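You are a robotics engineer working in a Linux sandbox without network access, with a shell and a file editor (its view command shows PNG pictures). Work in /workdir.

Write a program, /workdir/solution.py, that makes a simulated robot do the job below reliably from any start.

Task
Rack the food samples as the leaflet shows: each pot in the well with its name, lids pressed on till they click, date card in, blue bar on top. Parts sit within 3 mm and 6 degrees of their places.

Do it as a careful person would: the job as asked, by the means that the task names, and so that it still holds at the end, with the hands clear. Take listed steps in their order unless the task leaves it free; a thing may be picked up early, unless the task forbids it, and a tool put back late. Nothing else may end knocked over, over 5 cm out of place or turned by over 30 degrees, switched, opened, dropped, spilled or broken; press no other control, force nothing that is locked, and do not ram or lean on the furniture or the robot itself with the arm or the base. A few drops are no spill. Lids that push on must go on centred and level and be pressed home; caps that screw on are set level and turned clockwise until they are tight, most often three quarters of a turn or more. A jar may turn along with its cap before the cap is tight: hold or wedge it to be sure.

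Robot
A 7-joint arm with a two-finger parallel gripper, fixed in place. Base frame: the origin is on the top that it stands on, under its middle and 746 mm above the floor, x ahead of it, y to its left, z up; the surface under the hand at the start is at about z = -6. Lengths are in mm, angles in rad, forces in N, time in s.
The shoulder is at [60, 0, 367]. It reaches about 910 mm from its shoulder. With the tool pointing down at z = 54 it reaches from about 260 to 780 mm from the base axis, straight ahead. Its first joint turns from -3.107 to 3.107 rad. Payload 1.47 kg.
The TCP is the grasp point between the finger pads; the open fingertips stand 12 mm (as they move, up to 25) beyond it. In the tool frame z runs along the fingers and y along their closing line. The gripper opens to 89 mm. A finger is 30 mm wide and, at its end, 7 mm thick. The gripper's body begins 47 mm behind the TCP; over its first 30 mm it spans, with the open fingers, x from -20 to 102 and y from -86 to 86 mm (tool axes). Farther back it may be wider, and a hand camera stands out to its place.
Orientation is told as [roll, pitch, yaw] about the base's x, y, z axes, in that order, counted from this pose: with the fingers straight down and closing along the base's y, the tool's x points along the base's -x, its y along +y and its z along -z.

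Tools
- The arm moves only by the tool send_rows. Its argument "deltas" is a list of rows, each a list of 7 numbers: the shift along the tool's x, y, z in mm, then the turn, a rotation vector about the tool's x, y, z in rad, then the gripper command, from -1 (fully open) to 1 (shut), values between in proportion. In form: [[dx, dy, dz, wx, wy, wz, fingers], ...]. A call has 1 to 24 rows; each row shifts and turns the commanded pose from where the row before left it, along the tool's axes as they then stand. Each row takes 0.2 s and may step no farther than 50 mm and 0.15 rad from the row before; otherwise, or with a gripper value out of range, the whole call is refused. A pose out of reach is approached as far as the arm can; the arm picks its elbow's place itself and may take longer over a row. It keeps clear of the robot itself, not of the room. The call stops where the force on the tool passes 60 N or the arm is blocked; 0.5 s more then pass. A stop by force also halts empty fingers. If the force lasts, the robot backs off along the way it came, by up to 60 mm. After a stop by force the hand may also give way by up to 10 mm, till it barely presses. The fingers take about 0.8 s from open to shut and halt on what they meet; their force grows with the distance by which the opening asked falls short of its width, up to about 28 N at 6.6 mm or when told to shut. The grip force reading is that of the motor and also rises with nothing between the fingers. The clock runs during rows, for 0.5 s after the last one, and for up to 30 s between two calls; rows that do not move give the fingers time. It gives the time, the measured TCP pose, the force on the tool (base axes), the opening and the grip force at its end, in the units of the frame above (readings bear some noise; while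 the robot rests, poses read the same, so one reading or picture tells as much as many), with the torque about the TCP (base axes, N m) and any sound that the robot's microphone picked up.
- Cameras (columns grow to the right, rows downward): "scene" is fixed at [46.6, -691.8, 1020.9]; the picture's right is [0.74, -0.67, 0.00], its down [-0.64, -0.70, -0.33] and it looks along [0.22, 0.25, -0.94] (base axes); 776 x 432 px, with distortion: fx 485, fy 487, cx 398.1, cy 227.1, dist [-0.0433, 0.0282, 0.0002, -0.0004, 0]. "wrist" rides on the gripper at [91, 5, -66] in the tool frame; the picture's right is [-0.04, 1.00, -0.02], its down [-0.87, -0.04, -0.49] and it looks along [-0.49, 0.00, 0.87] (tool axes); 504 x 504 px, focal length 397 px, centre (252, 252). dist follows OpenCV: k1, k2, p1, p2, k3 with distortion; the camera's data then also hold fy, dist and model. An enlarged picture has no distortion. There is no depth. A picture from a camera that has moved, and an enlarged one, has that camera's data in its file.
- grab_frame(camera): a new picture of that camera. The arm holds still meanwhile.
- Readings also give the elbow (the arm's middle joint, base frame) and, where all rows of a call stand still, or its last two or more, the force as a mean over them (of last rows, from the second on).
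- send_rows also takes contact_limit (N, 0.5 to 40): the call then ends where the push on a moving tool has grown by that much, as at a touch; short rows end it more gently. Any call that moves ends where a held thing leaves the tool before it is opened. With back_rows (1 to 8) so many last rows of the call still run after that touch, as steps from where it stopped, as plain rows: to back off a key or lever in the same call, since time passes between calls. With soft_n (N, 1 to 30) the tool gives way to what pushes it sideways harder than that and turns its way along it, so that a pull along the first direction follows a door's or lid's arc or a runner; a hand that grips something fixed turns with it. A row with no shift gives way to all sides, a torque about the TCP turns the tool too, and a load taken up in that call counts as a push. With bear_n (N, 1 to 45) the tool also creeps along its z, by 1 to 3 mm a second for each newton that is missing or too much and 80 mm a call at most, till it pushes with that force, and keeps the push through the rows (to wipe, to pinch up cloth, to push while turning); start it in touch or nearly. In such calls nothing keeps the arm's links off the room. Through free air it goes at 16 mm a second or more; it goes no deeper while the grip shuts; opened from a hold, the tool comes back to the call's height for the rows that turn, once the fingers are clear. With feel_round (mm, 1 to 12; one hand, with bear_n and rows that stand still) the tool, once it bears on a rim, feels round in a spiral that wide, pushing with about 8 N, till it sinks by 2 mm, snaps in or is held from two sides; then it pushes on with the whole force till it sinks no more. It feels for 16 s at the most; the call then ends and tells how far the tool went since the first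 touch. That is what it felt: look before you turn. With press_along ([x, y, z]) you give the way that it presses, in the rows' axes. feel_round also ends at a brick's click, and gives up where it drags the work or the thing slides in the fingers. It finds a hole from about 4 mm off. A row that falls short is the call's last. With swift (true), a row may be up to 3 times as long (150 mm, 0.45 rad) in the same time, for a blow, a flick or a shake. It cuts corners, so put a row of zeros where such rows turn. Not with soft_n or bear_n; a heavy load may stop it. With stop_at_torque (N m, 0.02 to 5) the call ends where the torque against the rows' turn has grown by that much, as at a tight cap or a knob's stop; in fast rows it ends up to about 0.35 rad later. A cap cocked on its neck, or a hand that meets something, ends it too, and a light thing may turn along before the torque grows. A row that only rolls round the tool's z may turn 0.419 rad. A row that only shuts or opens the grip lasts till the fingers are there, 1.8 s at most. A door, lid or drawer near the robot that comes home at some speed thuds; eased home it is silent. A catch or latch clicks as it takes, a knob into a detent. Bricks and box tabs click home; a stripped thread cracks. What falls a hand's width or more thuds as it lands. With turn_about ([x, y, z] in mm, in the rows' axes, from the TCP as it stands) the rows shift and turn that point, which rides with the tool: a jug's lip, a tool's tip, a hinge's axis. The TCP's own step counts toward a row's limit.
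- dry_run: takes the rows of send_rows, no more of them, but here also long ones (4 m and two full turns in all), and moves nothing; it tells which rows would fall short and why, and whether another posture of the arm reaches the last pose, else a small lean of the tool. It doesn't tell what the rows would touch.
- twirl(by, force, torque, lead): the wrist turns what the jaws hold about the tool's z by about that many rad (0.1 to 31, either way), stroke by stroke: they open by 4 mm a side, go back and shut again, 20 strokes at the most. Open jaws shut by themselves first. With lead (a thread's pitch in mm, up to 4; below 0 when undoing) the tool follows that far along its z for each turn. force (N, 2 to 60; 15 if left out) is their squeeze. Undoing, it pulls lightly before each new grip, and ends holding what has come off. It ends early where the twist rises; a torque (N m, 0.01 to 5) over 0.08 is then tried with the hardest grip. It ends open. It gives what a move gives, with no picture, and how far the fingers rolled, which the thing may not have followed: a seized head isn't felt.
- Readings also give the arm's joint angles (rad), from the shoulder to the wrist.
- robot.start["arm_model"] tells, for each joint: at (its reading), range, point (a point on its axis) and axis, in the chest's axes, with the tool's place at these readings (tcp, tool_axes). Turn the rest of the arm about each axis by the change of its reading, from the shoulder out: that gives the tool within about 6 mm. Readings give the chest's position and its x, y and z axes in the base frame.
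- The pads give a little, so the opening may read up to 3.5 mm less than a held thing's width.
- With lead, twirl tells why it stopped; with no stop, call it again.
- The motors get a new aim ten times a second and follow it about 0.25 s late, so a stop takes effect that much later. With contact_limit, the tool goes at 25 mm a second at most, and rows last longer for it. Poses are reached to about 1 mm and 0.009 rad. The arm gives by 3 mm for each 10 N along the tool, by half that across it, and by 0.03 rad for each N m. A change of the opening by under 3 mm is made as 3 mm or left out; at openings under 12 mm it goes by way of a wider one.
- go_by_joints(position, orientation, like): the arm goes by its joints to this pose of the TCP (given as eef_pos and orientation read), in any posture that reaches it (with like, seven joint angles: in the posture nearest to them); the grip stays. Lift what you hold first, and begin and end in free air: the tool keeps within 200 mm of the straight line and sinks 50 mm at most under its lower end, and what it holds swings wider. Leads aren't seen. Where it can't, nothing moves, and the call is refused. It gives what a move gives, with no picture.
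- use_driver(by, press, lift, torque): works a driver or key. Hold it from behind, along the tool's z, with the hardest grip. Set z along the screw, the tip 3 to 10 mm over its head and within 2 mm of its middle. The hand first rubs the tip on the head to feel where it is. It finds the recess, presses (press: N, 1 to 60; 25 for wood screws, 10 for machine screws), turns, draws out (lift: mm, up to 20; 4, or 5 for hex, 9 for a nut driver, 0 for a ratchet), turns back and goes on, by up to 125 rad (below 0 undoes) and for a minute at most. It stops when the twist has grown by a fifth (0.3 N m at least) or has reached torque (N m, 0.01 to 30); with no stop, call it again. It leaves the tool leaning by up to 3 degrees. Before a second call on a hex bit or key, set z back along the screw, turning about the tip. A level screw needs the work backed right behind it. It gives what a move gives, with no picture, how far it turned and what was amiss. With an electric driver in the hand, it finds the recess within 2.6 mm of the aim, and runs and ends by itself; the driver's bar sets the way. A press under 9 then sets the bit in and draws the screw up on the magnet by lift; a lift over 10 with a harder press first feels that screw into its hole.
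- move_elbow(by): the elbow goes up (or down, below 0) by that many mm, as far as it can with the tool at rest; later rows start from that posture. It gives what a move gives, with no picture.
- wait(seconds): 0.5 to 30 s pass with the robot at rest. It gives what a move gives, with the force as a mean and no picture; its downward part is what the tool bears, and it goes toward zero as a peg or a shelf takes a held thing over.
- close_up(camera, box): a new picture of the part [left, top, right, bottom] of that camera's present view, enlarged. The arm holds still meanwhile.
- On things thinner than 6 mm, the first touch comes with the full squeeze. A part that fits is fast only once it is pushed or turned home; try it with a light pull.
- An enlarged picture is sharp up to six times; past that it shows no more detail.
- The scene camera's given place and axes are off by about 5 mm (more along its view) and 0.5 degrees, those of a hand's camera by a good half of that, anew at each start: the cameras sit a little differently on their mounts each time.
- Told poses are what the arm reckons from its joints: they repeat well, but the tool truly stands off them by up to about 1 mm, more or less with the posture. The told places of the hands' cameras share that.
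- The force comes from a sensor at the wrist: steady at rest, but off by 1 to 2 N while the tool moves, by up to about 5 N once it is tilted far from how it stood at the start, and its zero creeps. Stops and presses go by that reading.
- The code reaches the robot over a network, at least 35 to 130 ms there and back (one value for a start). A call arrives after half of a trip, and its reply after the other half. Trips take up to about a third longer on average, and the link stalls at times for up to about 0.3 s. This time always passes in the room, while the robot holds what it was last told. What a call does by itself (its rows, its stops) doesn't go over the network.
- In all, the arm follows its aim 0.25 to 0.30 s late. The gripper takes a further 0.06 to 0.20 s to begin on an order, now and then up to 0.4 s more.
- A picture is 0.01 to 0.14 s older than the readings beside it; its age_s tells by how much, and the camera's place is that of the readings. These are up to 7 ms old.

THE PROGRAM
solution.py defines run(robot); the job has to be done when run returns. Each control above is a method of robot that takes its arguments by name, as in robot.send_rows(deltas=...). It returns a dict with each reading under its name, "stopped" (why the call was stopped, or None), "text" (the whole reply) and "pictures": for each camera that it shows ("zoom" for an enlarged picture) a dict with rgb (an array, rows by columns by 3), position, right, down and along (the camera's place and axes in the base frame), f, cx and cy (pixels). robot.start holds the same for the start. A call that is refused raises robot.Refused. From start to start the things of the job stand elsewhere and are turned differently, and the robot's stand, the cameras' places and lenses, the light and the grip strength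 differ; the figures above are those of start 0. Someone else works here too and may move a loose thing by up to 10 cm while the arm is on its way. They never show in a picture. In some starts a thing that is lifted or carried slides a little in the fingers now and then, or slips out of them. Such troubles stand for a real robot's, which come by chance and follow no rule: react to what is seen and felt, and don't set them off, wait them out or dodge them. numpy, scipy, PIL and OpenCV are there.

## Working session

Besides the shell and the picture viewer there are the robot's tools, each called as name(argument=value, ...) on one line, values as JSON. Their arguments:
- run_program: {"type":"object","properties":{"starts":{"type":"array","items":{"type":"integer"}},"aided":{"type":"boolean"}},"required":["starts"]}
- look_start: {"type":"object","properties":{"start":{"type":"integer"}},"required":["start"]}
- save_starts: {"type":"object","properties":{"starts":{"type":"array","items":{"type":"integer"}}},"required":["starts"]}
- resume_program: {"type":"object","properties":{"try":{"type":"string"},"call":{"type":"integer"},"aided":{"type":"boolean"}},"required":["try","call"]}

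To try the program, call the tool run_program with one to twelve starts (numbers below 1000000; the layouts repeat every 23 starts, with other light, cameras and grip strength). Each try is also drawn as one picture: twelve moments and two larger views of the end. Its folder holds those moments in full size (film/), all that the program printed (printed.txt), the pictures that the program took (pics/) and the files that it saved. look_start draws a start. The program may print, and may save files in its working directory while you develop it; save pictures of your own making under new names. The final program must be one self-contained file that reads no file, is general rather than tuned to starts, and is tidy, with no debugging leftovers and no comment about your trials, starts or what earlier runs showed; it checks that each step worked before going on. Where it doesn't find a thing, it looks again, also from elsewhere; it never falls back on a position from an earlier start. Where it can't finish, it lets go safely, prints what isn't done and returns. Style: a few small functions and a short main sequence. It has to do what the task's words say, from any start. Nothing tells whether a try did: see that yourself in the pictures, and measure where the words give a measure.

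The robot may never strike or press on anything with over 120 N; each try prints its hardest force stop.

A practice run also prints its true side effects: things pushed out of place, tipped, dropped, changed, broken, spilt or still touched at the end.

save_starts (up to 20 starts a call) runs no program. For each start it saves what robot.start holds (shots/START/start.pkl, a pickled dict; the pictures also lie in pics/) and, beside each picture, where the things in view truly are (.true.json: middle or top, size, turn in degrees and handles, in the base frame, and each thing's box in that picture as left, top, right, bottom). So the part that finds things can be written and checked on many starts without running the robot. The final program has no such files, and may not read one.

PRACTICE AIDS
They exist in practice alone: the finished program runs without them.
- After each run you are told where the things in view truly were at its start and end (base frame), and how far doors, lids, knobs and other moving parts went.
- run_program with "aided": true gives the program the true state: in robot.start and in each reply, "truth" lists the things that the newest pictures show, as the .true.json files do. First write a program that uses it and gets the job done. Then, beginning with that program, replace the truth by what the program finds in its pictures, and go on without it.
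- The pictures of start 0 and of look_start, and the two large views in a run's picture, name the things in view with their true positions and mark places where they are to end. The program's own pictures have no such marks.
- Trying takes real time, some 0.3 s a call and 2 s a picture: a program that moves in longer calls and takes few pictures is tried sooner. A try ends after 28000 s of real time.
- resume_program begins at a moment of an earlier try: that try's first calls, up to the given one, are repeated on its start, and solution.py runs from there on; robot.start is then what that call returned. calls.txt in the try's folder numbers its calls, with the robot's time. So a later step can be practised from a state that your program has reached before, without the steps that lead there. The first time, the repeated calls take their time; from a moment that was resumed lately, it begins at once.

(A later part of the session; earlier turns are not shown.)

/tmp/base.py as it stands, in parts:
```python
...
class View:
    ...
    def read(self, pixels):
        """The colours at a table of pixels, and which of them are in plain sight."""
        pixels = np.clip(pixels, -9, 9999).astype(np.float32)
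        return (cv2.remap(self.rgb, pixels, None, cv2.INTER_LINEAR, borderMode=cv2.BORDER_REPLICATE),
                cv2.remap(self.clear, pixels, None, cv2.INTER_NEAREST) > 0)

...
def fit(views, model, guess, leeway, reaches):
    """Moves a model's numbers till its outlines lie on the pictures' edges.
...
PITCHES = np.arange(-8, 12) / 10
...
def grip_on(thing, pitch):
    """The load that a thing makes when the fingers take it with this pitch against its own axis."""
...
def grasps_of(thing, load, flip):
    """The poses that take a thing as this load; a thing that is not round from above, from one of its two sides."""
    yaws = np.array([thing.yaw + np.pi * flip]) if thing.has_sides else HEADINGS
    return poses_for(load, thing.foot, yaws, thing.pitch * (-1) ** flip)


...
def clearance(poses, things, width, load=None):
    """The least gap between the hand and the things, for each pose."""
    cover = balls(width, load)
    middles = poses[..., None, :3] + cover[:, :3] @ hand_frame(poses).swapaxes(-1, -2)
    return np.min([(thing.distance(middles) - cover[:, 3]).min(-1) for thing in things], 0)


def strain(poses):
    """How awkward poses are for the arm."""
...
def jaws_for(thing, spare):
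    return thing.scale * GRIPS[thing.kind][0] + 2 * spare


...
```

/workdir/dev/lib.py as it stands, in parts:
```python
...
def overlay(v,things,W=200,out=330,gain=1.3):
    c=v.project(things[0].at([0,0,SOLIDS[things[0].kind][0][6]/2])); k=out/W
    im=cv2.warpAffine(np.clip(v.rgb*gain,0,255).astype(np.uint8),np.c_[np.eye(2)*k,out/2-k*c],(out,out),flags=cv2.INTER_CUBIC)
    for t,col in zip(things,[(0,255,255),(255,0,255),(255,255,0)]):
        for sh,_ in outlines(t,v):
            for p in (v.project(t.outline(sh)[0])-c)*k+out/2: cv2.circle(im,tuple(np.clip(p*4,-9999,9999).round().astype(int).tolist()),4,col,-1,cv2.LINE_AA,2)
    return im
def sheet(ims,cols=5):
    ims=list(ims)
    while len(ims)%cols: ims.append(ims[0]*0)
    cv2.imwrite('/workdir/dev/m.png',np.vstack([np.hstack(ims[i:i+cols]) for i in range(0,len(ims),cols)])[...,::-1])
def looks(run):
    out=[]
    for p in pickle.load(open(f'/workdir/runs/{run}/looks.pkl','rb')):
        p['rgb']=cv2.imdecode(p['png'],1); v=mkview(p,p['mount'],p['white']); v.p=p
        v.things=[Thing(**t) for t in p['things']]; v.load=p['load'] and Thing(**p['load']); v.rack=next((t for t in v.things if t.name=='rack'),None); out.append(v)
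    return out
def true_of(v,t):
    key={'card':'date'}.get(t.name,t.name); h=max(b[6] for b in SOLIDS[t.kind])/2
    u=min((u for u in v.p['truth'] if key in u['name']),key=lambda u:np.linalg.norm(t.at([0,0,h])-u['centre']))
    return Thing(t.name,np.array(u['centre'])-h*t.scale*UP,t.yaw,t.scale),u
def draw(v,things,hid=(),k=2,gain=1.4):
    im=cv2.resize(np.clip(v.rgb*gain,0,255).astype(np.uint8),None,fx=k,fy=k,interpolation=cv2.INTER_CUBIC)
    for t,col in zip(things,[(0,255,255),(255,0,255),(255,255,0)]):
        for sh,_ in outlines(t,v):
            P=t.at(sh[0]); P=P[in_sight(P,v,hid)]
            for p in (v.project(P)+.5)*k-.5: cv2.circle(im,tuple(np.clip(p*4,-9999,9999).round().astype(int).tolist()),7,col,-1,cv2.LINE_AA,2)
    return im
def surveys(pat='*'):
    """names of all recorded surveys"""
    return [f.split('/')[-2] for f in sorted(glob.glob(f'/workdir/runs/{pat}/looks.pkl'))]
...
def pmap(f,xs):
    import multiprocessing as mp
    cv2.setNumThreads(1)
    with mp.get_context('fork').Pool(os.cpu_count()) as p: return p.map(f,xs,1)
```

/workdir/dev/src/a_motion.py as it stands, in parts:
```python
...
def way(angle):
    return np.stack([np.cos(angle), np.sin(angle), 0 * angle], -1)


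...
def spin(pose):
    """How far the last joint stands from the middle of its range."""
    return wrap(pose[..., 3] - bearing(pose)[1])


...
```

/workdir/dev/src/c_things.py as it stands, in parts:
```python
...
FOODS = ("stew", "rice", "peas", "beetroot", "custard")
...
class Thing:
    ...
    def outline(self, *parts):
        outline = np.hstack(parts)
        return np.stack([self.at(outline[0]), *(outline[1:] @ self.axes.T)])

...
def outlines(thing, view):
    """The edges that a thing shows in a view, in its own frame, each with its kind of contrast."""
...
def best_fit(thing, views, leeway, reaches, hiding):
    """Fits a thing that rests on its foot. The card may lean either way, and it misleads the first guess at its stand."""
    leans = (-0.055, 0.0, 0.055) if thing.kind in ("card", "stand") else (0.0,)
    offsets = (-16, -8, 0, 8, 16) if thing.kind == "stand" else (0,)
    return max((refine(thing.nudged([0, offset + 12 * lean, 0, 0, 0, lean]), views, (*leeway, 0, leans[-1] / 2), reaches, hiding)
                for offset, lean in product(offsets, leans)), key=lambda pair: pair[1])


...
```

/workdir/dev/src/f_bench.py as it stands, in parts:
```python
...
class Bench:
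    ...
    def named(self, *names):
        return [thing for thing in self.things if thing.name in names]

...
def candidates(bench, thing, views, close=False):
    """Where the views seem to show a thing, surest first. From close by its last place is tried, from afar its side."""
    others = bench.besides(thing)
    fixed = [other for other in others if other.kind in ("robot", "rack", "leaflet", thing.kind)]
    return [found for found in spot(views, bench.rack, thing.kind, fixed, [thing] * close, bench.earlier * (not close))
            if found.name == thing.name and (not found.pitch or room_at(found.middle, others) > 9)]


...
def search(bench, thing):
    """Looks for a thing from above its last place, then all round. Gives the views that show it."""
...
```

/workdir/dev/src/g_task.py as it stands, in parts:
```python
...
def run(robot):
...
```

run_program(starts=[94,95,98,99,100,101,102,103,104,105], aided=true)

```text
start 94: the program ran to its end; ended at 683 s after 414 calls; force stops 0; side effects: none; picture: runs/036_start94/film.png
truly, at the start (base frame, mm): sample rack middle [202.0, -401.0, 40.0], turned -92.0 degrees; stew sample pot middle [75.0, -154.0, 23.0], turned -6.0 degrees; rice sample pot middle [345.0, -162.0, 23.0], turned 45.0 degrees; peas sample pot middle [315.0, -300.0, 23.0], turned -69.0 degrees; beetroot sample pot middle [108.0, -248.0, 23.0], turned -74.0 degrees; custard sample pot middle [201.0, -103.0, 23.0], turned -81.0 degrees; date card middle [321.0, -550.0, 55.0], turned -94.0 degrees; keeper bar middle [11.0, -497.0, 10.0], turned -106.0 degrees; pot lid middle [280.0, -643.0, 1.0], turned -123.0 degrees; pot lid middle [147.0, -764.0, 1.0], turned 53.0 degrees; pot lid middle [54.0, -625.0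, 1.0], turned 96.0 degrees; pot lid middle [346.0, -720.0, 1.0], turned -61.0 degrees; pot lid middle [343.0, -391.0, 1.0], turned 61.0 degrees
truly, at the end (base frame, mm): sample rack middle [202.0, -401.0, 40.0], turned -92.0 degrees; stew sample pot middle [209.0, -280.0, 34.0], turned -53.0 degrees; rice sample pot middle [207.0, -341.0, 34.0], turned -3.0 degrees; peas sample pot middle [205.0, -400.0, 34.0], turned -116.0 degrees; beetroot sample pot middle [202.0, -460.0, 34.0], turned -91.0 degrees; custard sample pot middle [199.0, -520.0, 34.0], turned -173.0 degrees; date card middle [250.0, -402.0, 62.0], turned -92.0 degrees; keeper bar middle [204.0, -401.0, 82.0], turned -92.0 degrees; pot lid middle [205.0, -400.0, 59.0], turned -125.0 degrees; pot lid middle [207.0, -341.0, 59.0], turned 44.0 degrees; pot lid middle [202.0, -460.0, 59.0], turned 49.0 degrees; pot lid middle [199.0, -520.0, 59.0], turned 28.0 degrees; pot lid middle [209.0, -280.0, 59.0], turned 149.0 degrees; leaflet middle [501.0, -297.0, 131.0], turned -98.0 degrees; card stand middle [319.0, -550.0, 6.0], turned -94.0 degrees

start 95: the program ran to its end; ended at 567 s after 340 calls; force stops 0; side effects: none; picture: runs/036_start95/film.png
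truly, at the start (base frame, mm): sample rack middle [456.0, -108.0, 39.0], turned -46.0 degrees; stew sample pot middle [447.0, 88.0, 22.0], turned -95.0 degrees; rice sample pot middle [260.0, 178.0, 22.0], turned 22.0 degrees; peas sample pot middle [223.0, -158.0, 22.0], turned 110.0 degrees; beetroot sample pot middle [329.0, 150.0, 22.0], turned 142.0 degrees; custard sample pot middle [236.0, -22.0, 22.0], turned -62.0 degrees; date card middle [621.0, -94.0, 53.0], turned -40.0 degrees; keeper bar middle [396.0, -187.0, 9.0], turned -45.0 degrees; pot lid middle [311.0, -211.0, 0.0], turned 97.0 degrees; pot lid middle [341.0, -335.0, 0.0], turned 78.0 degrees; pot lid middle [515.0, -366.0, 0.0], turned -150.0 degrees; pot lid middle [681.0, -372.0, 0.0], turned 87.0 degrees; pot lid middle [604.0, -424.0, 0.0], turned -155.0 degrees
truly, at the end (base frame, mm): sample rack middle [456.0, -108.0, 39.0], turned -46.0 degrees; date card middle [491.0, -73.0, 61.0], turned -46.0 degrees; keeper bar middle [458.0, -107.0, 81.0], turned -46.0 degrees; pot lid middle [541.0, -193.0, 58.0], turned 36.0 degrees; pot lid middle [499.0, -150.0, 58.0], turned 81.0 degrees; pot lid middle [458.0, -106.0, 58.0], turned -130.0 degrees; pot lid middle [376.0, -20.0, 58.0], turned 71.0 degrees; pot lid middle [418.0, -64.0, 58.0], turned -155.0 degrees; leaflet middle [647.0, 106.0, 129.0], turned -46.0 degrees; card stand middle [623.0, -92.0, 5.0], turned -40.0 degrees

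start 98: the program ran to its end; ended at 543 s after 340 calls; force stops 0; side effects: none; picture: runs/036_start98/film.png
truly, at the start (base frame, mm): sample rack middle [238.0, -252.0, 44.0], turned -96.0 degrees; stew sample pot middle [426.0, -89.0, 28.0], turned 170.0 degrees; rice sample pot middle [478.0, -8.0, 28.0], turned 13.0 degrees; peas sample pot middle [424.0, 87.0, 28.0], turned -63.0 degrees; beetroot sample pot middle [179.0, 42.0, 28.0], turned -109.0 degrees; custard sample pot middle [291.0, 267.0, 28.0], turned -128.0 degrees; date card middle [346.0, -331.0, 59.0], turned -84.0 degrees; keeper bar middle [131.0, -201.0, 15.0], turned -104.0 degrees; pot lid middle [81.0, -449.0, 6.0], turned -81.0 degrees; pot lid middle [151.0, -478.0, 6.0], turned 0.0 degrees; pot lid middle [-9.0, -569.0, 6.0], turned -121.0 degrees; pot lid middle [51.0, -266.0, 6.0], turned 68.0 degrees; pot lid middle [340.0, -465.0, 6.0], turned 144.0 degrees; card stand middle [343.0, -331.0, 12.0], turned -84.0 degrees
truly, at the end (base frame, mm): sample rack middle [238.0, -252.0, 44.0], turned -96.0 degrees; stew sample pot middle [252.0, -135.0, 39.0], turned 44.0 degrees; rice sample pot middle [246.0, -193.0, 39.0], turned -83.0 degrees; peas sample pot middle [240.0, -251.0, 39.0], turned -174.0 degrees; beetroot sample pot middle [234.0, -312.0, 39.0], turned 129.0 degrees; custard sample pot middle [227.0, -369.0, 39.0], turned 88.0 degrees; date card middle [284.0, -257.0, 66.0], turned -96.0 degrees; keeper bar middle [239.0, -253.0, 86.0], turned -97.0 degrees; pot lid middle [234.0, -312.0, 63.0], turned -87.0 degrees; pot lid middle [246.0, -193.0, 63.0], turned -82.0 degrees; pot lid middle [240.0, -251.0, 63.0], turned -128.0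 degrees; pot lid middle [227.0, -369.0, 63.0], turned -16.0 degrees; pot lid middle [252.0, -135.0, 63.0], turned 123.0 degrees; card stand middle [343.0, -331.0, 12.0], turned -84.0 degrees; leaflet middle [544.0, -320.0, 134.0], turned -105.0 degrees

start 99: the program ran to its end; ended at 589 s after 374 calls; force stops 0; side effects: none; picture: runs/036_start99/film.png
truly, at the start (base frame, mm): sample rack middle [419.0, 34.0, 39.0], turned -33.0 degrees; stew sample pot middle [519.0, 120.0, 24.0], turned -141.0 degrees; rice sample pot middle [298.0, -169.0, 24.0], turned 15.0 degrees; peas sample pot middle [254.0, 366.0, 24.0], turned 156.0 degrees; beetroot sample pot middle [394.0, 310.0, 24.0], turned 80.0 degrees; custard sample pot middle [442.0, 198.0, 24.0], turned -75.0 degrees; date card middle [637.0, -42.0, 53.0], turned -39.0 degrees; keeper bar middle [364.0, -66.0, 13.0], turned -39.0 degrees; pot lid middle [542.0, -207.0, 4.0], turned -55.0 degrees; pot lid middle [413.0, -226.0, 4.0], turned 55.0 degrees; pot lid middle [500.0, -275.0, 4.0], turned 60.0 degrees; pot lid middle [651.0, -127.0, 4.0], turned -98.0 degrees; pot lid middle [629.0, -258.0, 4.0], turned -101.0 degrees; leaflet middle [704.0, 190.0, 121.0], turned -38.0 degrees
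truly, at the end (base frame, mm): sample rack middle [419.0, 34.0, 39.0], turned -33.0 degrees; stew sample pot middle [329.0, 95.0, 34.0], turned 170.0 degrees; rice sample pot middle [373.0, 65.0, 34.0], turned 23.0 degrees; peas sample pot middle [418.0, 36.0, 34.0], turned 68.0 degrees; beetroot sample pot middle [463.0, 6.0, 34.0], turned 0.0 degrees; custard sample pot middle [508.0, -24.0, 34.0], turned -108.0 degrees; date card middle [442.0, 70.0, 59.0], turned -34.0 degrees; keeper bar middle [419.0, 35.0, 77.0], turned -33.0 degrees; pot lid middle [329.0, 95.0, 56.0], turned -109.0 degrees; pot lid middle [418.0, 36.0, 56.0], turned 50.0 degrees; pot lid middle [463.0, 6.0, 56.0], turned 57.0 degrees; pot lid middle [508.0, -24.0, 56.0], turned -73.0 degrees; pot lid middle [373.0, 65.0, 56.0], turned -106.0 degrees; leaflet middle [704.0, 190.0, 121.0], turned -38.0 degrees; card stand middle [638.0, -40.0, 9.0], turned -39.0 degrees

start 100: the program ran to its end; ended at 675 s after 405 calls; force stops 0; side effects: none; picture: runs/036_start100/film.png
truly, at the start (base frame, mm): sample rack middle [212.0, -384.0, 41.0], turned -92.0 degrees; stew sample pot middle [316.0, -280.0, 25.0], turned -164.0 degrees; rice sample pot middle [349.0, -50.0, 25.0], turned -113.0 degrees; peas sample pot middle [245.0, -121.0, 25.0], turned -75.0 degrees; beetroot sample pot middle [16.0, -421.0, 25.0], turned -119.0 degrees; custard sample pot middle [232.0, -61.0, 25.0], turned 145.0 degrees; date card middle [393.0, -532.0, 55.0], turned -63.0 degrees; keeper bar middle [107.0, -392.0, 14.0], turned -87.0 degrees; pot lid middle [102.0, -612.0, 5.0], turned -141.0 degrees; pot lid middle [175.0, -708.0, 5.0], turned -41.0 degrees; pot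 lid middle [37.0, -539.0, 5.0], turned 47.0 degrees; pot lid middle [241.0, -726.0, 5.0], turned -167.0 degrees; pot lid middle [353.0, -672.0, 5.0], turned 23.0 degrees; leaflet middle [514.0, -275.0, 125.0], turned -81.0 degrees
truly, at the end (base frame, mm): sample rack middle [212.0, -384.0, 41.0], turned -92.0 degrees; stew sample pot middle [218.0, -274.0, 36.0], turned 149.0 degrees; rice sample pot middle [216.0, -329.0, 36.0], turned 124.0 degrees; peas sample pot middle [214.0, -383.0, 36.0], turned -122.0 degrees; beetroot sample pot middle [213.0, -438.0, 36.0], turned -135.0 degrees; date card middle [260.0, -384.0, 62.0], turned -92.0 degrees; keeper bar middle [213.0, -384.0, 80.0], turned -92.0 degrees; pot lid middle [213.0, -438.0, 59.0], turned -142.0 degrees; pot lid middle [216.0, -329.0, 59.0], turned -58.0 degrees; pot lid middle [214.0, -383.0, 59.0], turned 90.0 degrees; pot lid middle [218.0, -274.0, 59.0], turned 161.0 degrees; pot lid middle [209.0, -494.0, 59.0], turned 36.0 degrees; card stand middle [390.0, -533.0, 10.0], turned -63.0 degrees; leaflet middle [514.0, -275.0, 125.0], turned -81.0 degrees

start 101: the program ran to its end; ended at 584 s after 370 calls; force stops 0; side effects: none; picture: runs/036_start101/film.png
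truly, at the start (base frame, mm): sample rack middle [343.0, 279.0, 34.0], turned -15.0 degrees; stew sample pot middle [195.0, 538.0, 18.0], turned -163.0 degrees; rice sample pot middle [336.0, 44.0, 18.0], turned -120.0 degrees; peas sample pot middle [7.0, 343.0, 18.0], turned 178.0 degrees; beetroot sample pot middle [71.0, 392.0, 18.0], turned 177.0 degrees; custard sample pot middle [229.0, 451.0, 18.0], turned 119.0 degrees; date card middle [514.0, 376.0, 48.0], turned -32.0 degrees; keeper bar middle [340.0, 145.0, 6.0], turned -24.0 degrees; pot lid middle [567.0, -22.0, -3.0], turned -71.0 degrees; pot lid middle [673.0, 104.0, -3.0], turned -28.0 degrees; pot lid middle [545.0, 45.0, -3.0], turned -159.0 degrees; pot lid middle [799.0, 209.0, -3.0], turned -177.0 degrees; pot lid middle [689.0, 248.0, -3.0], turned 179.0 degrees
truly, at the end (base frame, mm): sample rack middle [343.0, 279.0, 34.0], turned -15.0 degrees; stew sample pot middle [234.0, 309.0, 29.0], turned 109.0 degrees; rice sample pot middle [289.0, 295.0, 29.0], turned -148.0 degrees; peas sample pot middle [342.0, 280.0, 29.0], turned 88.0 degrees; beetroot sample pot middle [397.0, 266.0, 29.0], turned 73.0 degrees; custard sample pot middle [452.0, 252.0, 29.0], turned 29.0 degrees; date card middle [353.0, 322.0, 55.0], turned -15.0 degrees; keeper bar middle [343.0, 281.0, 74.0], turned -15.0 degrees; pot lid middle [452.0, 252.0, 52.0], turned -86.0 degrees; pot lid middle [289.0, 295.0, 52.0], turned -58.0 degrees; pot lid middle [397.0, 266.0, 52.0], turned -128.0 degrees; pot lid middle [342.0, 280.0, 52.0], turned 153.0 degrees; pot lid middle [234.0, 309.0, 52.0], turned 150.0 degrees; card stand middle [513.0, 374.0, 2.0], turned -32.0 degrees; leaflet middle [536.0, 557.0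, 121.0], turned -1.0 degrees

start 102: the program ran to its end; ended at 552 s after 363 calls; force stops 0; side effects: none; picture: runs/036_start102/film.png
truly, at the start (base frame, mm): sample rack middle [466.0, -204.0, 35.0], turned -49.0 degrees; stew sample pot middle [286.0, 156.0, 19.0], turned 114.0 degrees; rice sample pot middle [371.0, 6.0, 19.0], turned -39.0 degrees; peas sample pot middle [278.0, -342.0, 19.0], turned 35.0 degrees; beetroot sample pot middle [195.0, -83.0, 19.0], turned -177.0 degrees; custard sample pot middle [179.0, -282.0, 19.0], turned -48.0 degrees; date card middle [656.0, -199.0, 48.0], turned -67.0 degrees; keeper bar middle [343.0, -263.0, 8.0], turned -42.0 degrees; pot lid middle [658.0, -423.0, 0.0], turned -50.0 degrees; pot lid middle [361.0, -379.0, 0.0], turned 57.0 degrees; pot lid middle [584.0, -115.0, 0.0], turned 169.0 degrees; pot lid middle [506.0, -548.0, 0.0], turned 149.0 degrees; pot lid middle [632.0, -488.0, 0.0], turned 151.0 degrees; card stand middle [654.0, -200.0, 5.0], turned -67.0 degrees; leaflet middle [618.0, 67.0, 117.0], turned -39.0 degrees
truly, at the end (base frame, mm): sample rack middle [466.0, -204.0, 35.0], turned -49.0 degrees; stew sample pot middle [398.0, -120.0, 30.0], turned 35.0 degrees; rice sample pot middle [433.0, -162.0, 30.0], turned -88.0 degrees; peas sample pot middle [467.0, -202.0, 30.0], turned 50.0 degrees; beetroot sample pot middle [503.0, -244.0, 30.0], turned 176.0 degrees; custard sample pot middle [539.0, -285.0, 30.0], turned -36.0 degrees; date card middle [498.0, -176.0, 55.0], turned -49.0 degrees; keeper bar middle [468.0, -203.0, 73.0], turned -49.0 degrees; pot lid middle [467.0, -202.0, 52.0], turned -38.0 degrees; pot lid middle [398.0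, -120.0, 52.0], turned 116.0 degrees; pot lid middle [539.0, -285.0, 52.0], turned -135.0 degrees; pot lid middle [433.0, -162.0, 52.0], turned 145.0 degrees; pot lid middle [503.0, -244.0, 52.0], turned 146.0 degrees; card stand middle [654.0, -200.0, 5.0], turned -67.0 degrees; leaflet middle [618.0, 67.0, 117.0], turned -39.0 degrees

start 103: the program ran to its end; ended at 666 s after 343 calls; force stops 0; side effects: none; picture: runs/036_start103/film.png
truly, at the start (base frame, mm): sample rack middle [448.0, 224.0, 38.0], turned 0.0 degrees; stew sample pot middle [231.0, 325.0, 21.0], turned 95.0 degrees; peas sample pot middle [76.0, 330.0, 21.0], turned 17.0 degrees; beetroot sample pot middle [112.0, 473.0, 21.0], turned -145.0 degrees; custard sample pot middle [345.0, 360.0, 21.0], turned 143.0 degrees; date card middle [495.0, 338.0, 54.0], turned 15.0 degrees; keeper bar middle [456.0, 115.0, 8.0], turned -5.0 degrees; pot lid middle [398.0, 13.0, -1.0], turned 139.0 degrees; pot lid middle [553.0, 1.0, -1.0], turned -138.0 degrees; pot lid middle [766.0, 54.0, -1.0], turned 124.0 degrees; pot lid middle [714.0, 248.0, -1.0], turned 158.0 degrees; pot lid middle [697.0, 78.0, -1.0], turned -124.0 degrees
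truly, at the end (base frame, mm): sample rack middle [448.0, 224.0, 38.0], turned 0.0 degrees; stew sample pot middle [327.0, 228.0, 33.0], turned 36.0 degrees; rice sample pot middle [389.0, 227.0, 33.0], turned -45.0 degrees; peas sample pot middle [447.0, 227.0, 33.0], turned -74.0 degrees; beetroot sample pot middle [267.0, 408.0, 14.0], turned 111.0 degrees; custard sample pot middle [346.0, 359.0, 21.0], turned 142.0 degrees; date card middle [495.0, 338.0, 54.0], turned 15.0 degrees; keeper bar middle [456.0, 115.0, 8.0], turned -5.0 degrees; pot lid middle [398.0, 13.0, -1.0], turned 139.0 degrees; pot lid middle [553.0, 1.0, -1.0], turned -138.0 degrees; pot lid middle [766.0, 54.0, -1.0], turned 124.0 degrees; pot lid middle [714.0, 248.0, -1.0], turned 158.0 degrees; pot lid middle [697.0, 78.0, -1.0], turned -124.0 degrees; leaflet middle [453.0, 511.0, 130.0], turned -8.0 degrees; card stand middle [495.0, 335.0, 5.0], turned 15.0 degrees
Stopped: the beetroot is not in its place. Not done: pots, lids, date card, bar.

start 104: the program ran to its end; ended at 556 s after 348 calls; force stops 0; side effects: none; picture: runs/036_start104/film.png
truly, at the start (base frame, mm): sample rack middle [294.0, 318.0, 41.0], turned -1.0 degrees; stew sample pot middle [-8.0, 273.0, 25.0], turned -145.0 degrees; rice sample pot middle [198.0, 451.0, 25.0], turned 133.0 degrees; peas sample pot middle [89.0, 424.0, 25.0], turned 167.0 degrees; beetroot sample pot middle [302.0, 77.0, 25.0], turned 88.0 degrees; custard sample pot middle [-66.0, 367.0, 25.0], turned -116.0 degrees; date card middle [358.0, 517.0, 54.0], turned 14.0 degrees; keeper bar middle [255.0, 193.0, 14.0], turned 14.0 degrees; pot lid middle [586.0, 272.0, 6.0], turned 141.0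 degrees; pot lid middle [694.0, 245.0, 6.0], turned -151.0 degrees; pot lid middle [600.0, 187.0, 6.0], turned -68.0 degrees; pot lid middle [662.0, 357.0, 6.0], turned -161.0 degrees; pot lid middle [496.0, 540.0, 6.0], turned -41.0 degrees; card stand middle [357.0, 520.0, 11.0], turned 14.0 degrees; leaflet middle [210.0, 645.0, 123.0], turned 4.0 degrees
truly, at the end (base frame, mm): sample rack middle [294.0, 318.0, 41.0], turned -1.0 degrees; peas sample pot middle [293.0, 320.0, 36.0], turned 77.0 degrees; beetroot sample pot middle [347.0, 320.0, 36.0], turned 73.0 degrees; custard sample pot middle [401.0, 318.0, 36.0], turned 139.0 degrees; date card middle [354.0, 355.0, 44.0], turned 142.0 degrees; keeper bar middle [255.0, 193.0, 14.0], turned 14.0 degrees; pot lid middle [187.0, 321.0, 58.0], turned 81.0 degrees; pot lid middle [293.0, 320.0, 58.0], turned -167.0 degrees; pot lid middle [401.0, 318.0, 58.0], turned -83.0 degrees; pot lid middle [347.0, 320.0, 58.0], turned 171.0 degrees; pot lid middle [241.0, 321.0, 58.0], turned -87.0 degrees
Stopped: the card was not found. Not done: date card, bar.

start 105: the program ran to its end; ended at 873 s after 510 calls; force stops 0; side effects: none; picture: runs/036_start105/film.png
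truly, at the start (base frame, mm): sample rack middle [481.0, 11.0, 39.0], turned -51.0 degrees; stew sample pot middle [408.0, 307.0, 21.0], turned -55.0 degrees; rice sample pot middle [185.0, 322.0, 21.0], turned 177.0 degrees; peas sample pot middle [305.0, 201.0, 21.0], turned -57.0 degrees; beetroot sample pot middle [194.0, 146.0, 21.0], turned 23.0 degrees; custard sample pot middle [248.0, 3.0, 21.0], turned -26.0 degrees; date card middle [696.0, 35.0, 54.0], turned -35.0 degrees; keeper bar middle [349.0, -165.0, 8.0], turned -21.0 degrees; pot lid middle [797.0, -209.0, -1.0], turned -131.0 degrees; pot lid middle [515.0, -304.0, -1.0], turned -117.0 degrees; pot lid middle [558.0, 123.0, -1.0], turned -99.0 degrees; pot lid middle [659.0, -149.0, -1.0], turned 43.0 degrees; pot lid middle [846.0, -60.0, -1.0], turned -22.0 degrees
truly, at the end (base frame, mm): sample rack middle [481.0, 11.0, 39.0], turned -51.0 degrees; date card middle [520.0, 43.0, 62.0], turned -51.0 degrees; keeper bar middle [483.0, 11.0, 82.0], turned -51.0 degrees; pot lid middle [405.0, 109.0, 58.0], turned -160.0 degrees; pot lid middle [482.0, 12.0, 58.0], turned -123.0 degrees; pot lid middle [560.0, -84.0, 58.0], turned -150.0 degrees; pot lid middle [521.0, -35.0, 58.0], turned 37.0 degrees; pot lid middle [443.0, 61.0, 58.0], turned -88.0 degrees; card stand middle [695.0, 33.0, 4.0], turned -35.0 degrees; leaflet middle [739.0, 226.0, 133.0], turned -36.0 degrees
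```

```bash
cd /workdir/dev && python3 brief.py '036_*' | cut -c1-220; cat > ev.sh <<'E'
#!/bin/bash
# ev.sh RUN PATTERN [N] : compact log from the first line matching PATTERN
n=$(grep -n -m1 "$2" /workdir/runs/$1/log.txt | cut -d: -f1)
tail -n +$n /workdir/runs/$1/log.txt | grep -v -E "refine|^lower|^line_up|^is_home|^recognise|^plan_grasp|^shows_seated|send 1  .*F\[-?[01].0 -?[01].0 -?[01].0\] w[0-9.]*/[01] " | sed -E 's/\.0\b//g; s/-0\b([] ])/0\1/g; s/^ +//; s/STOP stopped in row ([0-9]+): the force on the tool changed.*/TOUCH \1/; s/; the commanded.*//; s/\{.contact_limit.: ([0-9]+)\}/cl\1/; s/ q\[[^]]*\]//; s/ t[0-9]+ / /' | cut -c1-150 | head -${3:-50}
E
chmod +x ev.sh; ./ev.sh 036_start104 "^take card" 24; echo; ./ev.sh 036_start103 "^bring beet" 400 | grep -v -E "^look|go_b|^#.*F\[-?[01] -?[01] -?[01]\] w[0-9.]*/[01] *$" | head -60
```

```text
036_start100 pot:d1.2,m0.65,u41 lid:d1.0,m0.95 card:d0.9,m1.00 bar:d0.8,m0.83 | re | #120 take the beetroot is not between the fingers | search beetroot | re | re | lid 8.4 | re | lid 7.3
036_start101 pot:d1.0,m0.76,u4 lid:d0.9,m0.89 card:d1.0,m0.86 bar:d0.5,m0.82 | lid 6.8 | re | lid 7.7
036_start102 pot:d1.1,m0.71,u8 lid:d1.7,m0.91 card:d1.6,m0.97 bar:d0.8,m0.86 | re | search beetroot | re | beet 10.7 | beet 10.7 | re | re
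036_start103 pot:d1.2,m0.65,u45 | re | #125 insert the hand did not arrive (stopped in row 14: the held thing left the  | search beetroot | #157 plan_grasp no way to take the beetroot | #157 approach no way to take the b
036_start104 pot:d0.8,m0.73,u3 lid:d1.8,m0.93 card:d2.5,m0.37 | lid 7.3 | card 11.3 | search card | #346 search the card was not found
036_start105 pot:d0.9,m0.68,u43 lid:d1.6,m0.91 card:d1.2,m0.97 bar:d1.2,m0.73 | re | #149 set_down the hand did not arrive (stopped in row 10: the held thing left th | search beetroot | re | re | re | re
036_start94 pot:d0.8,m0.69,u5 lid:d2.0,m0.00 card:d1.2,m0.97 bar:d0.7,m0.89 | re | re | re | #211 insert the hand did not arrive (stopped in row 7: the held thing left the t | search lid | lid 8.7 | re
036_start95 pot:d0.8,m0.76,u8 lid:d1.0,m0.92 card:d1.0,m0.97 bar:d0.6,m0.75 | re | re | re | lid 7.8
036_start98 pot:d2.7,m0.62,u47 lid:d0.7,m0.92 card:d1.6,m0.87 bar:d0.3,m0.97 | re | re | #111 take the beetroot is not between the fingers | search beetroot | re | lid 7.8
036_start99 pot:d5.2,m0.58,u55 lid:d1.8,m0.93 card:d2.9,m0.93 bar:d0.7,m0.79 | #67 take the rice is not between the fingers | search rice
take card card
#292 send 12 cl8 [357.8 514.8 97.9] [0 0 -3.04] F[0 0 0] w24.8/0  
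#293 send 1  [357.8 514.8 97.9] [0 0 -3.04] F[0 0 0] w2.7/26  
#294 send 9  [358 514.7 159] [0 0 -3.04] F[0 0 0] w2.7/25  
insert
#295 send 11  [294.8 361.1 166.6] [0 0 3.13] F[0 0 0] w2.7/25  
#296 send 1  [294.9 361.4 166.6] [0 0 3.13] F[0 0 0] w2.7/25  
moved date card [340, 517, 54] [277, 361, 123] tilt 0
look 50 #297
-> load card [-0.4 -0.2 -107.3] err[17.6 0.5 -12.5] tilt -0.1/0 true 0 dyaw 0.3
#298 send 1  [294.9 361.4 166.6] [0 0 3.13] F[0 0 0] w2.7/26  
#299 send 24 cl2 [294.9 361.8 127.7] [0 0 3.13] F[0 0 1] w2.7/25  TOUCH 18
-> above 11.3
-> home True 11.3
release
#301 send 5  [294 360.9 197.8] [0 0 3.13] F[0 0 0] w14.9/0  
moved date card [277, 361, 123] [354, 355, 44] tilt 121
look 51 #304
-> seated card [1.4 -1.3] 0.37 
search rack
#305 send 10  [337.4 427.3 344.1] [0 0 -2.15] F[0 0 0] w14.9/0  
#306 go_b 0  [290.1 314.2 349] [0 0.43 -2.2] F[0 0 0] w14.9/0  
look 52 #308
-> err[0 -0.5 -0.8] tilt 0/0 true 0 dyaw 0.2

bring beetroot
approach beetroot beetroot
-> [110.49 473.47 47.69 1.57 0] stretch 407 spin 0.1 
-> err[-0.5 0.7 0.6] tilt 0/0 true 0
take beetroot beetroot
#123 send 1  [111.6 474.3 48.3] [0 0 -1.57] F[0 -1 0] w42.9/19  
#124 send 5  [111.7 473.7 82.7] [0 0 -1.57] F[0 -1 -1] w42.9/18  
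insert
#125 send 24  [283 313.6 93.4] [0 0 -2.36] F[0 -1 0] w39.4/0  STOP stopped in row 14: the held thing left the tool
!! TROUBLE in insert the hand did not arrive (stopped in row 14: the held thing left the tool
recover
release
search rack
moved beetroot sample pot [112, 473, 21] [267, 408, 14] tilt 88
-> err[0.7 0.7 0.7] tilt 0/0 true 0 dyaw -0.2
-> seated beetroot [-0.3 -0.5] 0.69 44
search beetroot
-> err[0.7 0 -0.5] tilt 90/0 true 88
-> err[0.3 0.8 -0.5] tilt 90/0 true 88
-> err[0.8 0.8 -0.5] tilt 90/0 true 88
approach beetroot beetroot
!! TROUBLE in plan_grasp no way to take the beetroot
!! TROUBLE in approach no way to take the beetroot
recover
search rack
-> err[0.7 0.9 0.7] tilt 0/0 true 0 dyaw -0.2
-> seated beetroot [-0.4 -0.3] 0.69 43
search beetroot
-> err[0.1 1.1 -0.5] tilt 90/0 true 88
-> err[0.6 0.7 -0.5] tilt 90/0 true 88
-> err[0.9 0.8 -0.5] tilt 90/0 true 88
approach beetroot beetroot
!! TROUBLE in plan_grasp no way to take the beetroot
!! TROUBLE in approach no way to take the beetroot
recover
search rack
-> err[0.7 1 0.7] tilt 0/0 true 0 dyaw -0.2
-> seated beetroot [-0.3 -0.5] 0.65 44
search beetroot
-> err[0.6 0.8 -0.5] tilt 90/0 true 88
-> err[0.5 0.7 -0.5] tilt 90/0 true 88
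-> err[0.8 0.9 -0.5] tilt 90/0 true 88
approach beetroot beetroot
!! TROUBLE in plan_grasp no way to take the beetroot
!! TROUBLE in approach no way to take the beetroot
recover
search rack
-> err[0.7 1 0.7] tilt 0/0 true 0 dyaw -0.2
-> seated beetroot [-0.3 -0.6] 0.67 43
search beetroot
-> err[0.2 0.9 -0.5] tilt 90/0 true 88
-> err[0.4 0.6 -0.5] tilt 90/0 true 88
-> err[0 1 -0.5] tilt 90/0 true 88
approach beetroot beetroot
!! TROUBLE in plan_grasp no way to take the beetroot
!! TROUBLE in approach no way to take the beetroot
recover
search rack
-> err[0.7 0.6 0.7] tilt 0/0 true 0 dyaw -0.2
-> seated beetroot [-0.3 -0.6] 0.67 44
```

```bash
cd /workdir/dev && ./ev.sh 036_start104 "^bring card" 14; n=$(grep -n -m1 "^bring card" ../runs/036_start104/log.txt | cut -d: -f1); tail -n +$n ../runs/036_start104/log.txt | grep -m32 refine | sort -t m -k2 | awk '{print $5,$6,$7,$8,$9,$10,$11,$12}' | sort -k4 | tail -4; cat > t31.py <<'E'
from lib import *
Ls=looks('036_start103'); v=Ls[-1]
t=[t for t in v.things if t.name=='beetroot'][0]; oth=[o for o in v.things if o is not t]
print(t)
for flip in (0,1):
  for pitch in PITCHES[::2]:
    load = grip_on(t, pitch + t.pitch * (-1) ** flip); g=grasps_of(t,load,flip)
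    print(flip,pitch,strain(g).round(),spin(g).round(1),[(o.name,clearance(g,[o],jaws_for(t,11)).round().item()) for o in oth if clearance(g,[o],jaws_for(t,11))<15])
a=draw(v,[t]+[o for o in oth if o.name=='leaflet'],k=1.4)
Ls=looks('036_start104'); v=Ls[49]
b=draw(v,[o for o in Ls[50].things if o.name=='stand'],k=1.4)
sheet([a,b],2)
E
python3 t31.py
```

```text
bring card
approach card card
-> [357.45 520.46 97.62 6.53 0] stretch 524 spin -0.8 
#287 go_b 0  [313.2 442.4 344.9] [0 0 -2.09] F[0 0 0] w24.8/0  
#288 send 8  [357.4 520.3 167] [0 0 -2.89] F[0 0 0] w24.8/0  
look 49 #290
-> err[17.7 -1.2 -1] tilt 0/3.9 true 0 dyaw -0.1
-> err[17.4 -3.7 -0.4] tilt 0/0 true 4 dyaw -0.1
take card card
#292 send 12 cl8 [357.8 514.8 97.9] [0 0 -3.04] F[0 0 0] w24.8/0  
#293 send 1  [357.8 514.8 97.9] [0 0 -3.04] F[0 0 0] w2.7/26  
#294 send 9  [358 514.7 159] [0 0 -3.04] F[0 0 0] w2.7/25  
insert
#295 send 11  [294.8 361.1 166.6] [0 0 3.13] F[0 0 0] w2.7/25  
0.4 0.0] m 0.66 err[-0.2 -0.4 -0.8] tilt
-0.5 0.0] m 0.80 err[-0.6 -0.8 -0.8] tilt
0.1 0.0] m 0.86 err[-0.0 -0.4 -0.8] tilt
0.7 0.0] m 0.88 err[0.0 -0.5 -0.8] tilt
Thing(name='beetroot', foot=array([239.88, 398.76,  13.46]), yaw=np.float64(0.35150376796313043), scale=np.float64(1.0399683431943703), pitch=1.5707963267948966, roll=np.float64(0.0), fallen=False, contents=[])
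0 -0.8 [0.] [-0.7] [('leaflet', -44.0), ('custard', -13.0)]
0 -0.6 [0.] [-0.7] [('leaflet', -42.0), ('custard', -12.0)]
0 -0.4 [0.] [-0.7] [('leaflet', -23.0), ('custard', -8.0)]
0 -0.2 [0.] [-0.7] [('leaflet', -20.0), ('custard', -3.0)]
0 0.0 [0.] [-0.7] [('leaflet', -17.0), ('custard', 3.0)]
0 0.2 [0.] [-0.7] [('leaflet', -10.0), ('custard', 10.0)]
0 0.4 [0.] [-0.7] [('leaflet', -8.0)]
0 0.6 [0.] [-0.7] [('leaflet', -7.0)]
0 0.8 [0.] [-0.7] [('leaflet', -7.0)]
0 1.0 [2.] [-0.7] [('leaflet', -8.0)]
1 -0.8 [1.] [2.4] [('leaflet', -7.0)]
1 -0.6 [1.] [2.4] [('leaflet', -7.0)]
1 -0.4 [1.] [2.4] [('leaflet', -8.0)]
1 -0.2 [1.] [2.4] [('leaflet', -10.0), ('custard', 10.0)]
1 0.0 [1.] [2.4] [('leaflet', -13.0), ('custard', 3.0)]
1 0.2 [1.] [2.4] [('leaflet', -16.0), ('custard', -3.0)]
1 0.4 [1.] [2.4] [('leaflet', -20.0), ('custard', -8.0)]
1 0.6 [1.] [2.4] [('leaflet', -19.0), ('custard', -12.0)]
1 0.8 [1.] [2.4] [('leaflet', -34.0), ('custard', -13.0)]
1 1.0 [2.] [2.4] [('leaflet', -64.0), ('custard', -14.0)]
```

View /workdir/dev/m.png

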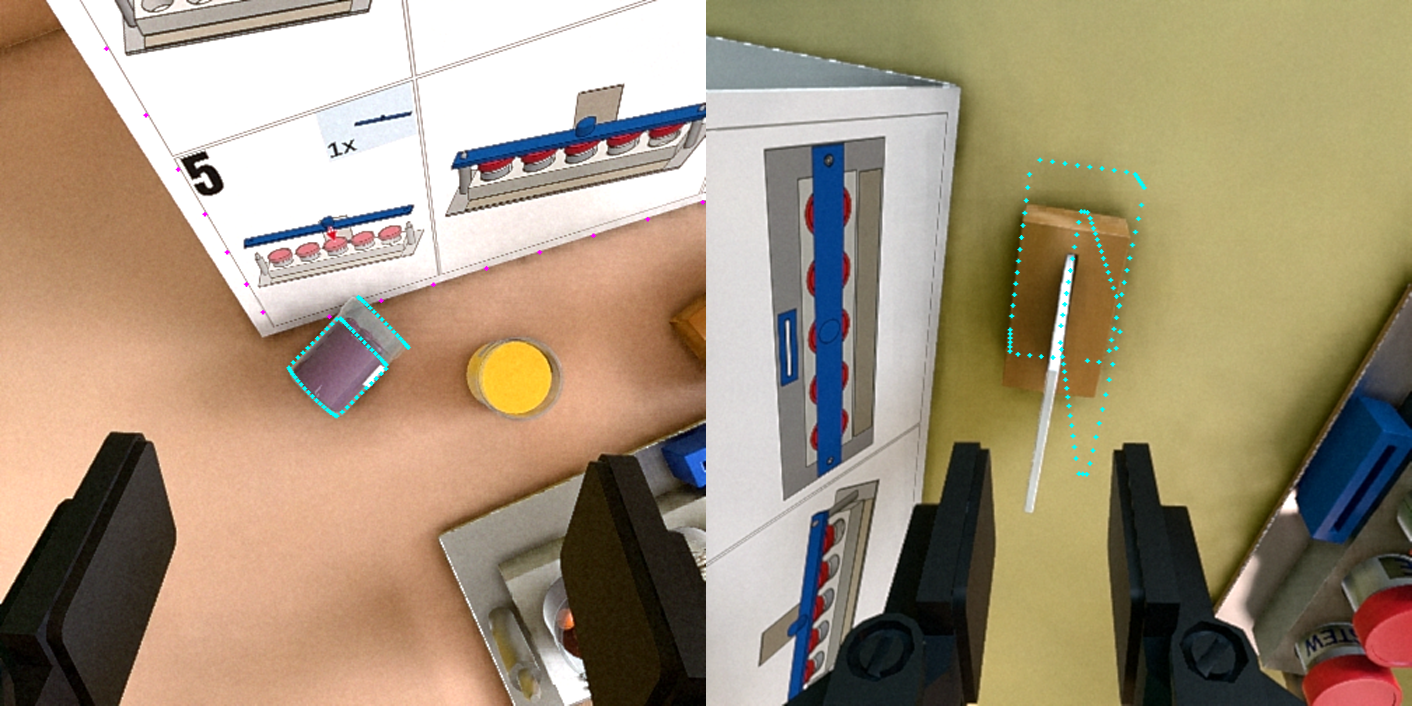

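```bash
cd /workdir/dev && cat > t32.py <<'E'
import glob,re,sys,numpy as np,collections
R=collections.defaultdict(list)
for pat in sys.argv[1].split(','):
  for f in sorted(glob.glob(f'../runs/{pat}/log.txt')):
    ls=open(f).read().split('\n')
    for i,l in enumerate(ls):
        if l.startswith('take '):
            j=i-1; res=[]
            while j>0 and not ls[j].startswith('    look') and not ls[j].startswith('    #'):
                if ls[j].startswith('  -> err'): res.append(ls[j][5:])
                j-=1
            if not res: continue
            m=[x for x in ls[j:i] if 'refine' in x and x.endswith(res[-1])]
            if not m: continue
            e=np.array(re.search(r'err\[(.*?)\]',res[-1])[1].split(),float)
            name=l.split()[1]; k=name if name in('lid','card','bar') else 'pot'
            R[k].append((float(re.search(r' m (\S+)',m[0])[1]),round(float(np.hypot(*e[:2])),1),f[8:11]+f[17:-8],ls[j].split()[1],name[:4]))
for k,v in R.items():
    g=sorted(x for x in v if x[1]<3)
    print(k,len(v),'good lowest',[x[0] for x in g[:10]],'bad',[x for x in v if x[1]>=3])
E
python3 t32.py '02[3569]_*,03[46]_*'
```

```text
pot 378 good lowest [0.42, 0.44, 0.45, 0.46, 0.51, 0.51, 0.52, 0.53, 0.55, 0.56] bad [(0.79, 3.3, '0236', '26', 'beet'), (0.51, 3.1, '02517', '19', 'rice'), (0.47, 3.1, '02620', '13', 'stew'), (0.55, 3.0, '02667', '43', 'beet'), (0.73, 5.0, '02986', '16', 'rice'), (0.61, 3.9, '03494', '13', 'stew'), (0.65, 3.8, '03498', '25', 'beet'), (0.56, 3.2, '036103', '18', 'rice'), (0.62, 3.6, '03694', '13', 'stew'), (0.43, 96.0, '03698', '23', 'beet')]
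lid 311 good lowest [0.57, 0.77, 0.77, 0.82, 0.84, 0.84, 0.86, 0.86, 0.89, 0.89] bad []
card 14 good lowest [0.72, 0.83, 0.87, 0.87, 0.89, 0.93, 0.94, 0.94, 0.94, 0.94] bad []
bar 49 good lowest [0.43, 0.44, 0.46, 0.48, 0.5, 0.52, 0.53, 0.53, 0.54, 0.54] bad []
```

```bash
cd /workdir/dev && cat > t33.py <<'E'
# close looks with the expected place disturbed, as if the thing had been moved
from lib import *
import re
class B(Bench):
    def __init__(s): pass
KINDS=sys.argv[2].split(','); N=int(sys.argv[3])
def one(run):
    ls=open(f'../runs/{run}/log.txt').read().split('\n'); Ls=None; out=[]; rng=np.random.default_rng(int(run.split('start')[1]))
    for i,l in enumerate(ls):
        if not l.startswith('take '): continue
        j=i-1
        while not ls[j].startswith('    look') and not ls[j].startswith('    #'): j-=1
        if not ls[j].startswith('    look'): continue
        name=l.split()[1]; name={'card':'stand'}.get(name,name)
        if ('pot' if name in FOODS else name) not in KINDS: continue
        Ls=Ls or looks(run); k=int(ls[j].split()[1]); v=Ls[k]
        b=B(); b.earlier=[]; b.rack=v.rack; b.things=v.things
        t=min(b.named(name),key=lambda t:np.linalg.norm(t.foot-v.p['at']))
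        if t.pitch: continue
        tr,u=true_of(v,t); foot=np.r_[tr.foot[:2],t.foot[2]]; yaw=t.yaw
        for n in range(N):
            d=0 if n==0 else rng.uniform(6,45)
            t.foot=foot+d*way(rng.uniform(0,7)); t.yaw=yaw+(n>0)*rng.normal(0,.1)
            ex=replace(t); c=candidates(b,t,[v],True)
            out.append((run[:3]+run[9:],k,name,round(d),round(float(np.linalg.norm(c[0].foot-foot)),1) if c else None,c[0].score if c else None))
    return out
R=sum(pmap(one,sum([surveys(p) for p in sys.argv[1].split(',')],[])),[])
for name in sorted({r[2] for r in R}):
  for moved in (0,1):
    S=[r for r in R if r[2]==name and (r[3]>0)==moved]
    good=sorted(r[5][1] for r in S if r[4] is not None and r[4]<4.5)
    print(name,'moved' if moved else 'still',len(S),'none',sum(r[4] is None for r in S),'good low',good[:5],'bad',[(r[0],r[1],r[4],*r[5]) for r in S if r[4] is not None and r[4]>=4.5][:12])
E
time python3 t33.py '029_*,03[46]_*' stand,bar 4
```

```text
multiprocessing.pool.RemoteTraceback: 
"""
Traceback (most recent call last):
  File "/workdir/dev/t33.py", line 20, in one
    tr,u=true_of(v,t); foot=np.r_[tr.foot[:2],t.foot[2]]; yaw=t.yaw
         ~~~~~~~^^^^^
  File "/workdir/dev/lib.py", line 34, in true_of
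    u=min((u for u in v.p['truth'] if key in u['name']),key=lambda u:np.linalg.norm(t.at([0,0,h])-u['centre']))
ValueError: min() iterable argument is empty
"""

The above exception was the direct cause of the following exception:

Traceback (most recent call last):
  File "/workdir/dev/t33.py", line 27, in <module>
    R=sum(pmap(one,sum([surveys(p) for p in sys.argv[1].split(',')],[])),[])
          ~~~~^^^^^^^^^^^^^^^^^^^^^^^^^^^^^^^^^^^^^^^^^^^^^^^^^^^^^^^^^^
  File "/workdir/dev/lib.py", line 58, in pmap
    with mp.get_context('fork').Pool(os.cpu_count()) as p: return p.map(f,xs,1)
                                                                  ~~~~~^^^^^^^^
ValueError: min() iterable argument is empty

real	1m29.754s
user	2m52.799s
sys	0m1.524s
```

```bash
cd /workdir/dev && sed -i 's/        if t.pitch: continue/        if t.pitch or not any(name in u["name"] for u in v.p["truth"]): continue/' t33.py && time python3 t33.py '029_*,03[46]_*' stand,bar 4
```

```text
bar still 27 none 0 good low [0.46, 0.47, 0.51, 0.52, 0.53] bad []
bar moved 81 none 54 good low [0.46, 0.49, 0.54, 0.55, 0.59] bad [('02985', 65, 14.3, 0.73, 0.59), ('02986', 55, 25.9, 0.73, 0.65), ('02987', 54, 23.8, 0.73, 0.53), ('02988', 56, 18.4, 0.73, 0.48), ('02989', 68, 34.7, 0.73, 0.68), ('02989', 68, 20.1, 0.73, 0.64), ('03491', 71, 29.2, 0.73, 0.69), ('03491', 71, 18.9, 0.73, 0.67), ('03493', 62, 24.5, 0.73, 0.77), ('03498', 58, 24.9, 0.73, 0.76), ('036101', 55, 23.8, 0.73, 0.65), ('036101', 55, 8.7, 0.73, 0.49)]
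stand still 29 none 0 good low [0.66, 0.79, 0.82, 0.82, 0.86] bad []
stand moved 87 none 8 good low [0.71, 0.77, 0.78, 0.78, 0.78] bad [('02941', 57, 13.4, 0.73, 0.45), ('02980', 50, 20.5, 0.73, 0.48), ('02981', 55, 13.9, 0.73, 0.51), ('02981', 55, 4.7, 0.73, 0.74), ('02984', 67, 52.3, 0.73, 0.46), ('02986', 52, 19.8, 0.73, 0.45), ('02986', 52, 18.5, 0.73, 0.46), ('02987', 51, 32.1, 0.73, 0.46), ('03498', 53, 13.8, 0.73, 0.65), ('03499', 49, 24.2, 0.73, 0.58), ('036102', 56, 33.1, 0.73, 0.48), ('036102', 56, 34.7, 0.73, 0.46)]
real	1m41.535s
user	3m13.305s
sys	0m1.930s
```

```bash
cd /workdir/dev && cat >> lib.py <<'E'
def close_looks(run,kinds):
    """(index, view, thing, true foot) for the look before each take"""
    ls=open(f'/workdir/runs/{run}/log.txt').read().split('\n'); Ls=None
    for i,l in enumerate(ls):
        if not l.startswith('take '): continue
        j=i-1
        while not ls[j].startswith('    look') and not ls[j].startswith('    #'): j-=1
        name=l.split()[1]; name={'card':'stand'}.get(name,name)
        if not ls[j].startswith('    look') or ('pot' if name in FOODS else name) not in kinds: continue
        Ls=Ls or looks(run); k=int(ls[j].split()[1]); v=Ls[k]
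        t=min((t for t in v.things if t.name==name),key=lambda t:np.linalg.norm(t.foot-v.p['at']))
        if t.pitch or not any(name in u["name"] for u in v.p["truth"]): continue
        yield k,v,t,np.r_[true_of(v,t)[0].foot[:2],t.foot[2]]
E
cat > t34.py <<'E'
from lib import *
def one(run):
    for k,v,t,foot in close_looks(run,['bar']):
        f,m=best_fit(t,[v],(8,8,0,.15),(10,6,3,1.5),[o for o in v.things if o.kind in('robot','rack')])
        ms=[fit([v],lambda x,w:[(f.outline(sh),c)],[0],[1],(1.5,))[1] for sh,c in outlines(f,v)]
        return run[9:],round(m,2),np.round(ms,2),overlay(v,[f],W=260,out=390)
R=sorted([r for r in pmap(one,surveys('029*')+surveys('03[46]*')) if r],key=lambda r:r[1])
print([(r[0],float(r[1]),r[2].tolist()) for r in R]); sheet([r[3] for r in R[:6]+R[-2:]],4)
E
python3 t34.py
```

```text
[('87', 0.43, [0.63, 0.38]), ('95', 0.46, [0.62, 0.35]), ('84', 0.48, [0.49, 0.4]), ('88', 0.52, [0.46, 0.58]), ('41', 0.54, [0.77, 0.42]), ('72', 0.54, [0.52, 0.52]), ('85', 0.54, [0.67, 0.4]), ('96', 0.54, [0.58, 0.52]), ('105', 0.54, [0.49, 0.6]), ('97', 0.56, [0.51, 0.54]), ('100', 0.56, [0.49, 0.67]), ('94', 0.58, [0.44, 0.77]), ('90', 0.6, [0.64, 0.4]), ('101', 0.61, [0.64, 0.77]), ('102', 0.62, [0.47, 0.81]), ('99', 0.7, [0.86, 0.58]), ('91', 0.73, [0.93, 0.54]), ('86', 0.74, [0.93, 0.62]), ('80', 0.75, [0.88, 0.67]), ('83', 0.75, [0.79, 0.65]), ('93', 0.76, [0.96, 0.48]), ('89', 0.78, [0.96, 0.58]), ('92', 0.79, [0.93, 0.6]), ('81', 0.85, [0.94, 0.81]), ('98', 0.86, [0.9, 0.88]), ('98', 0.91, [0.91, 0.92])]
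```

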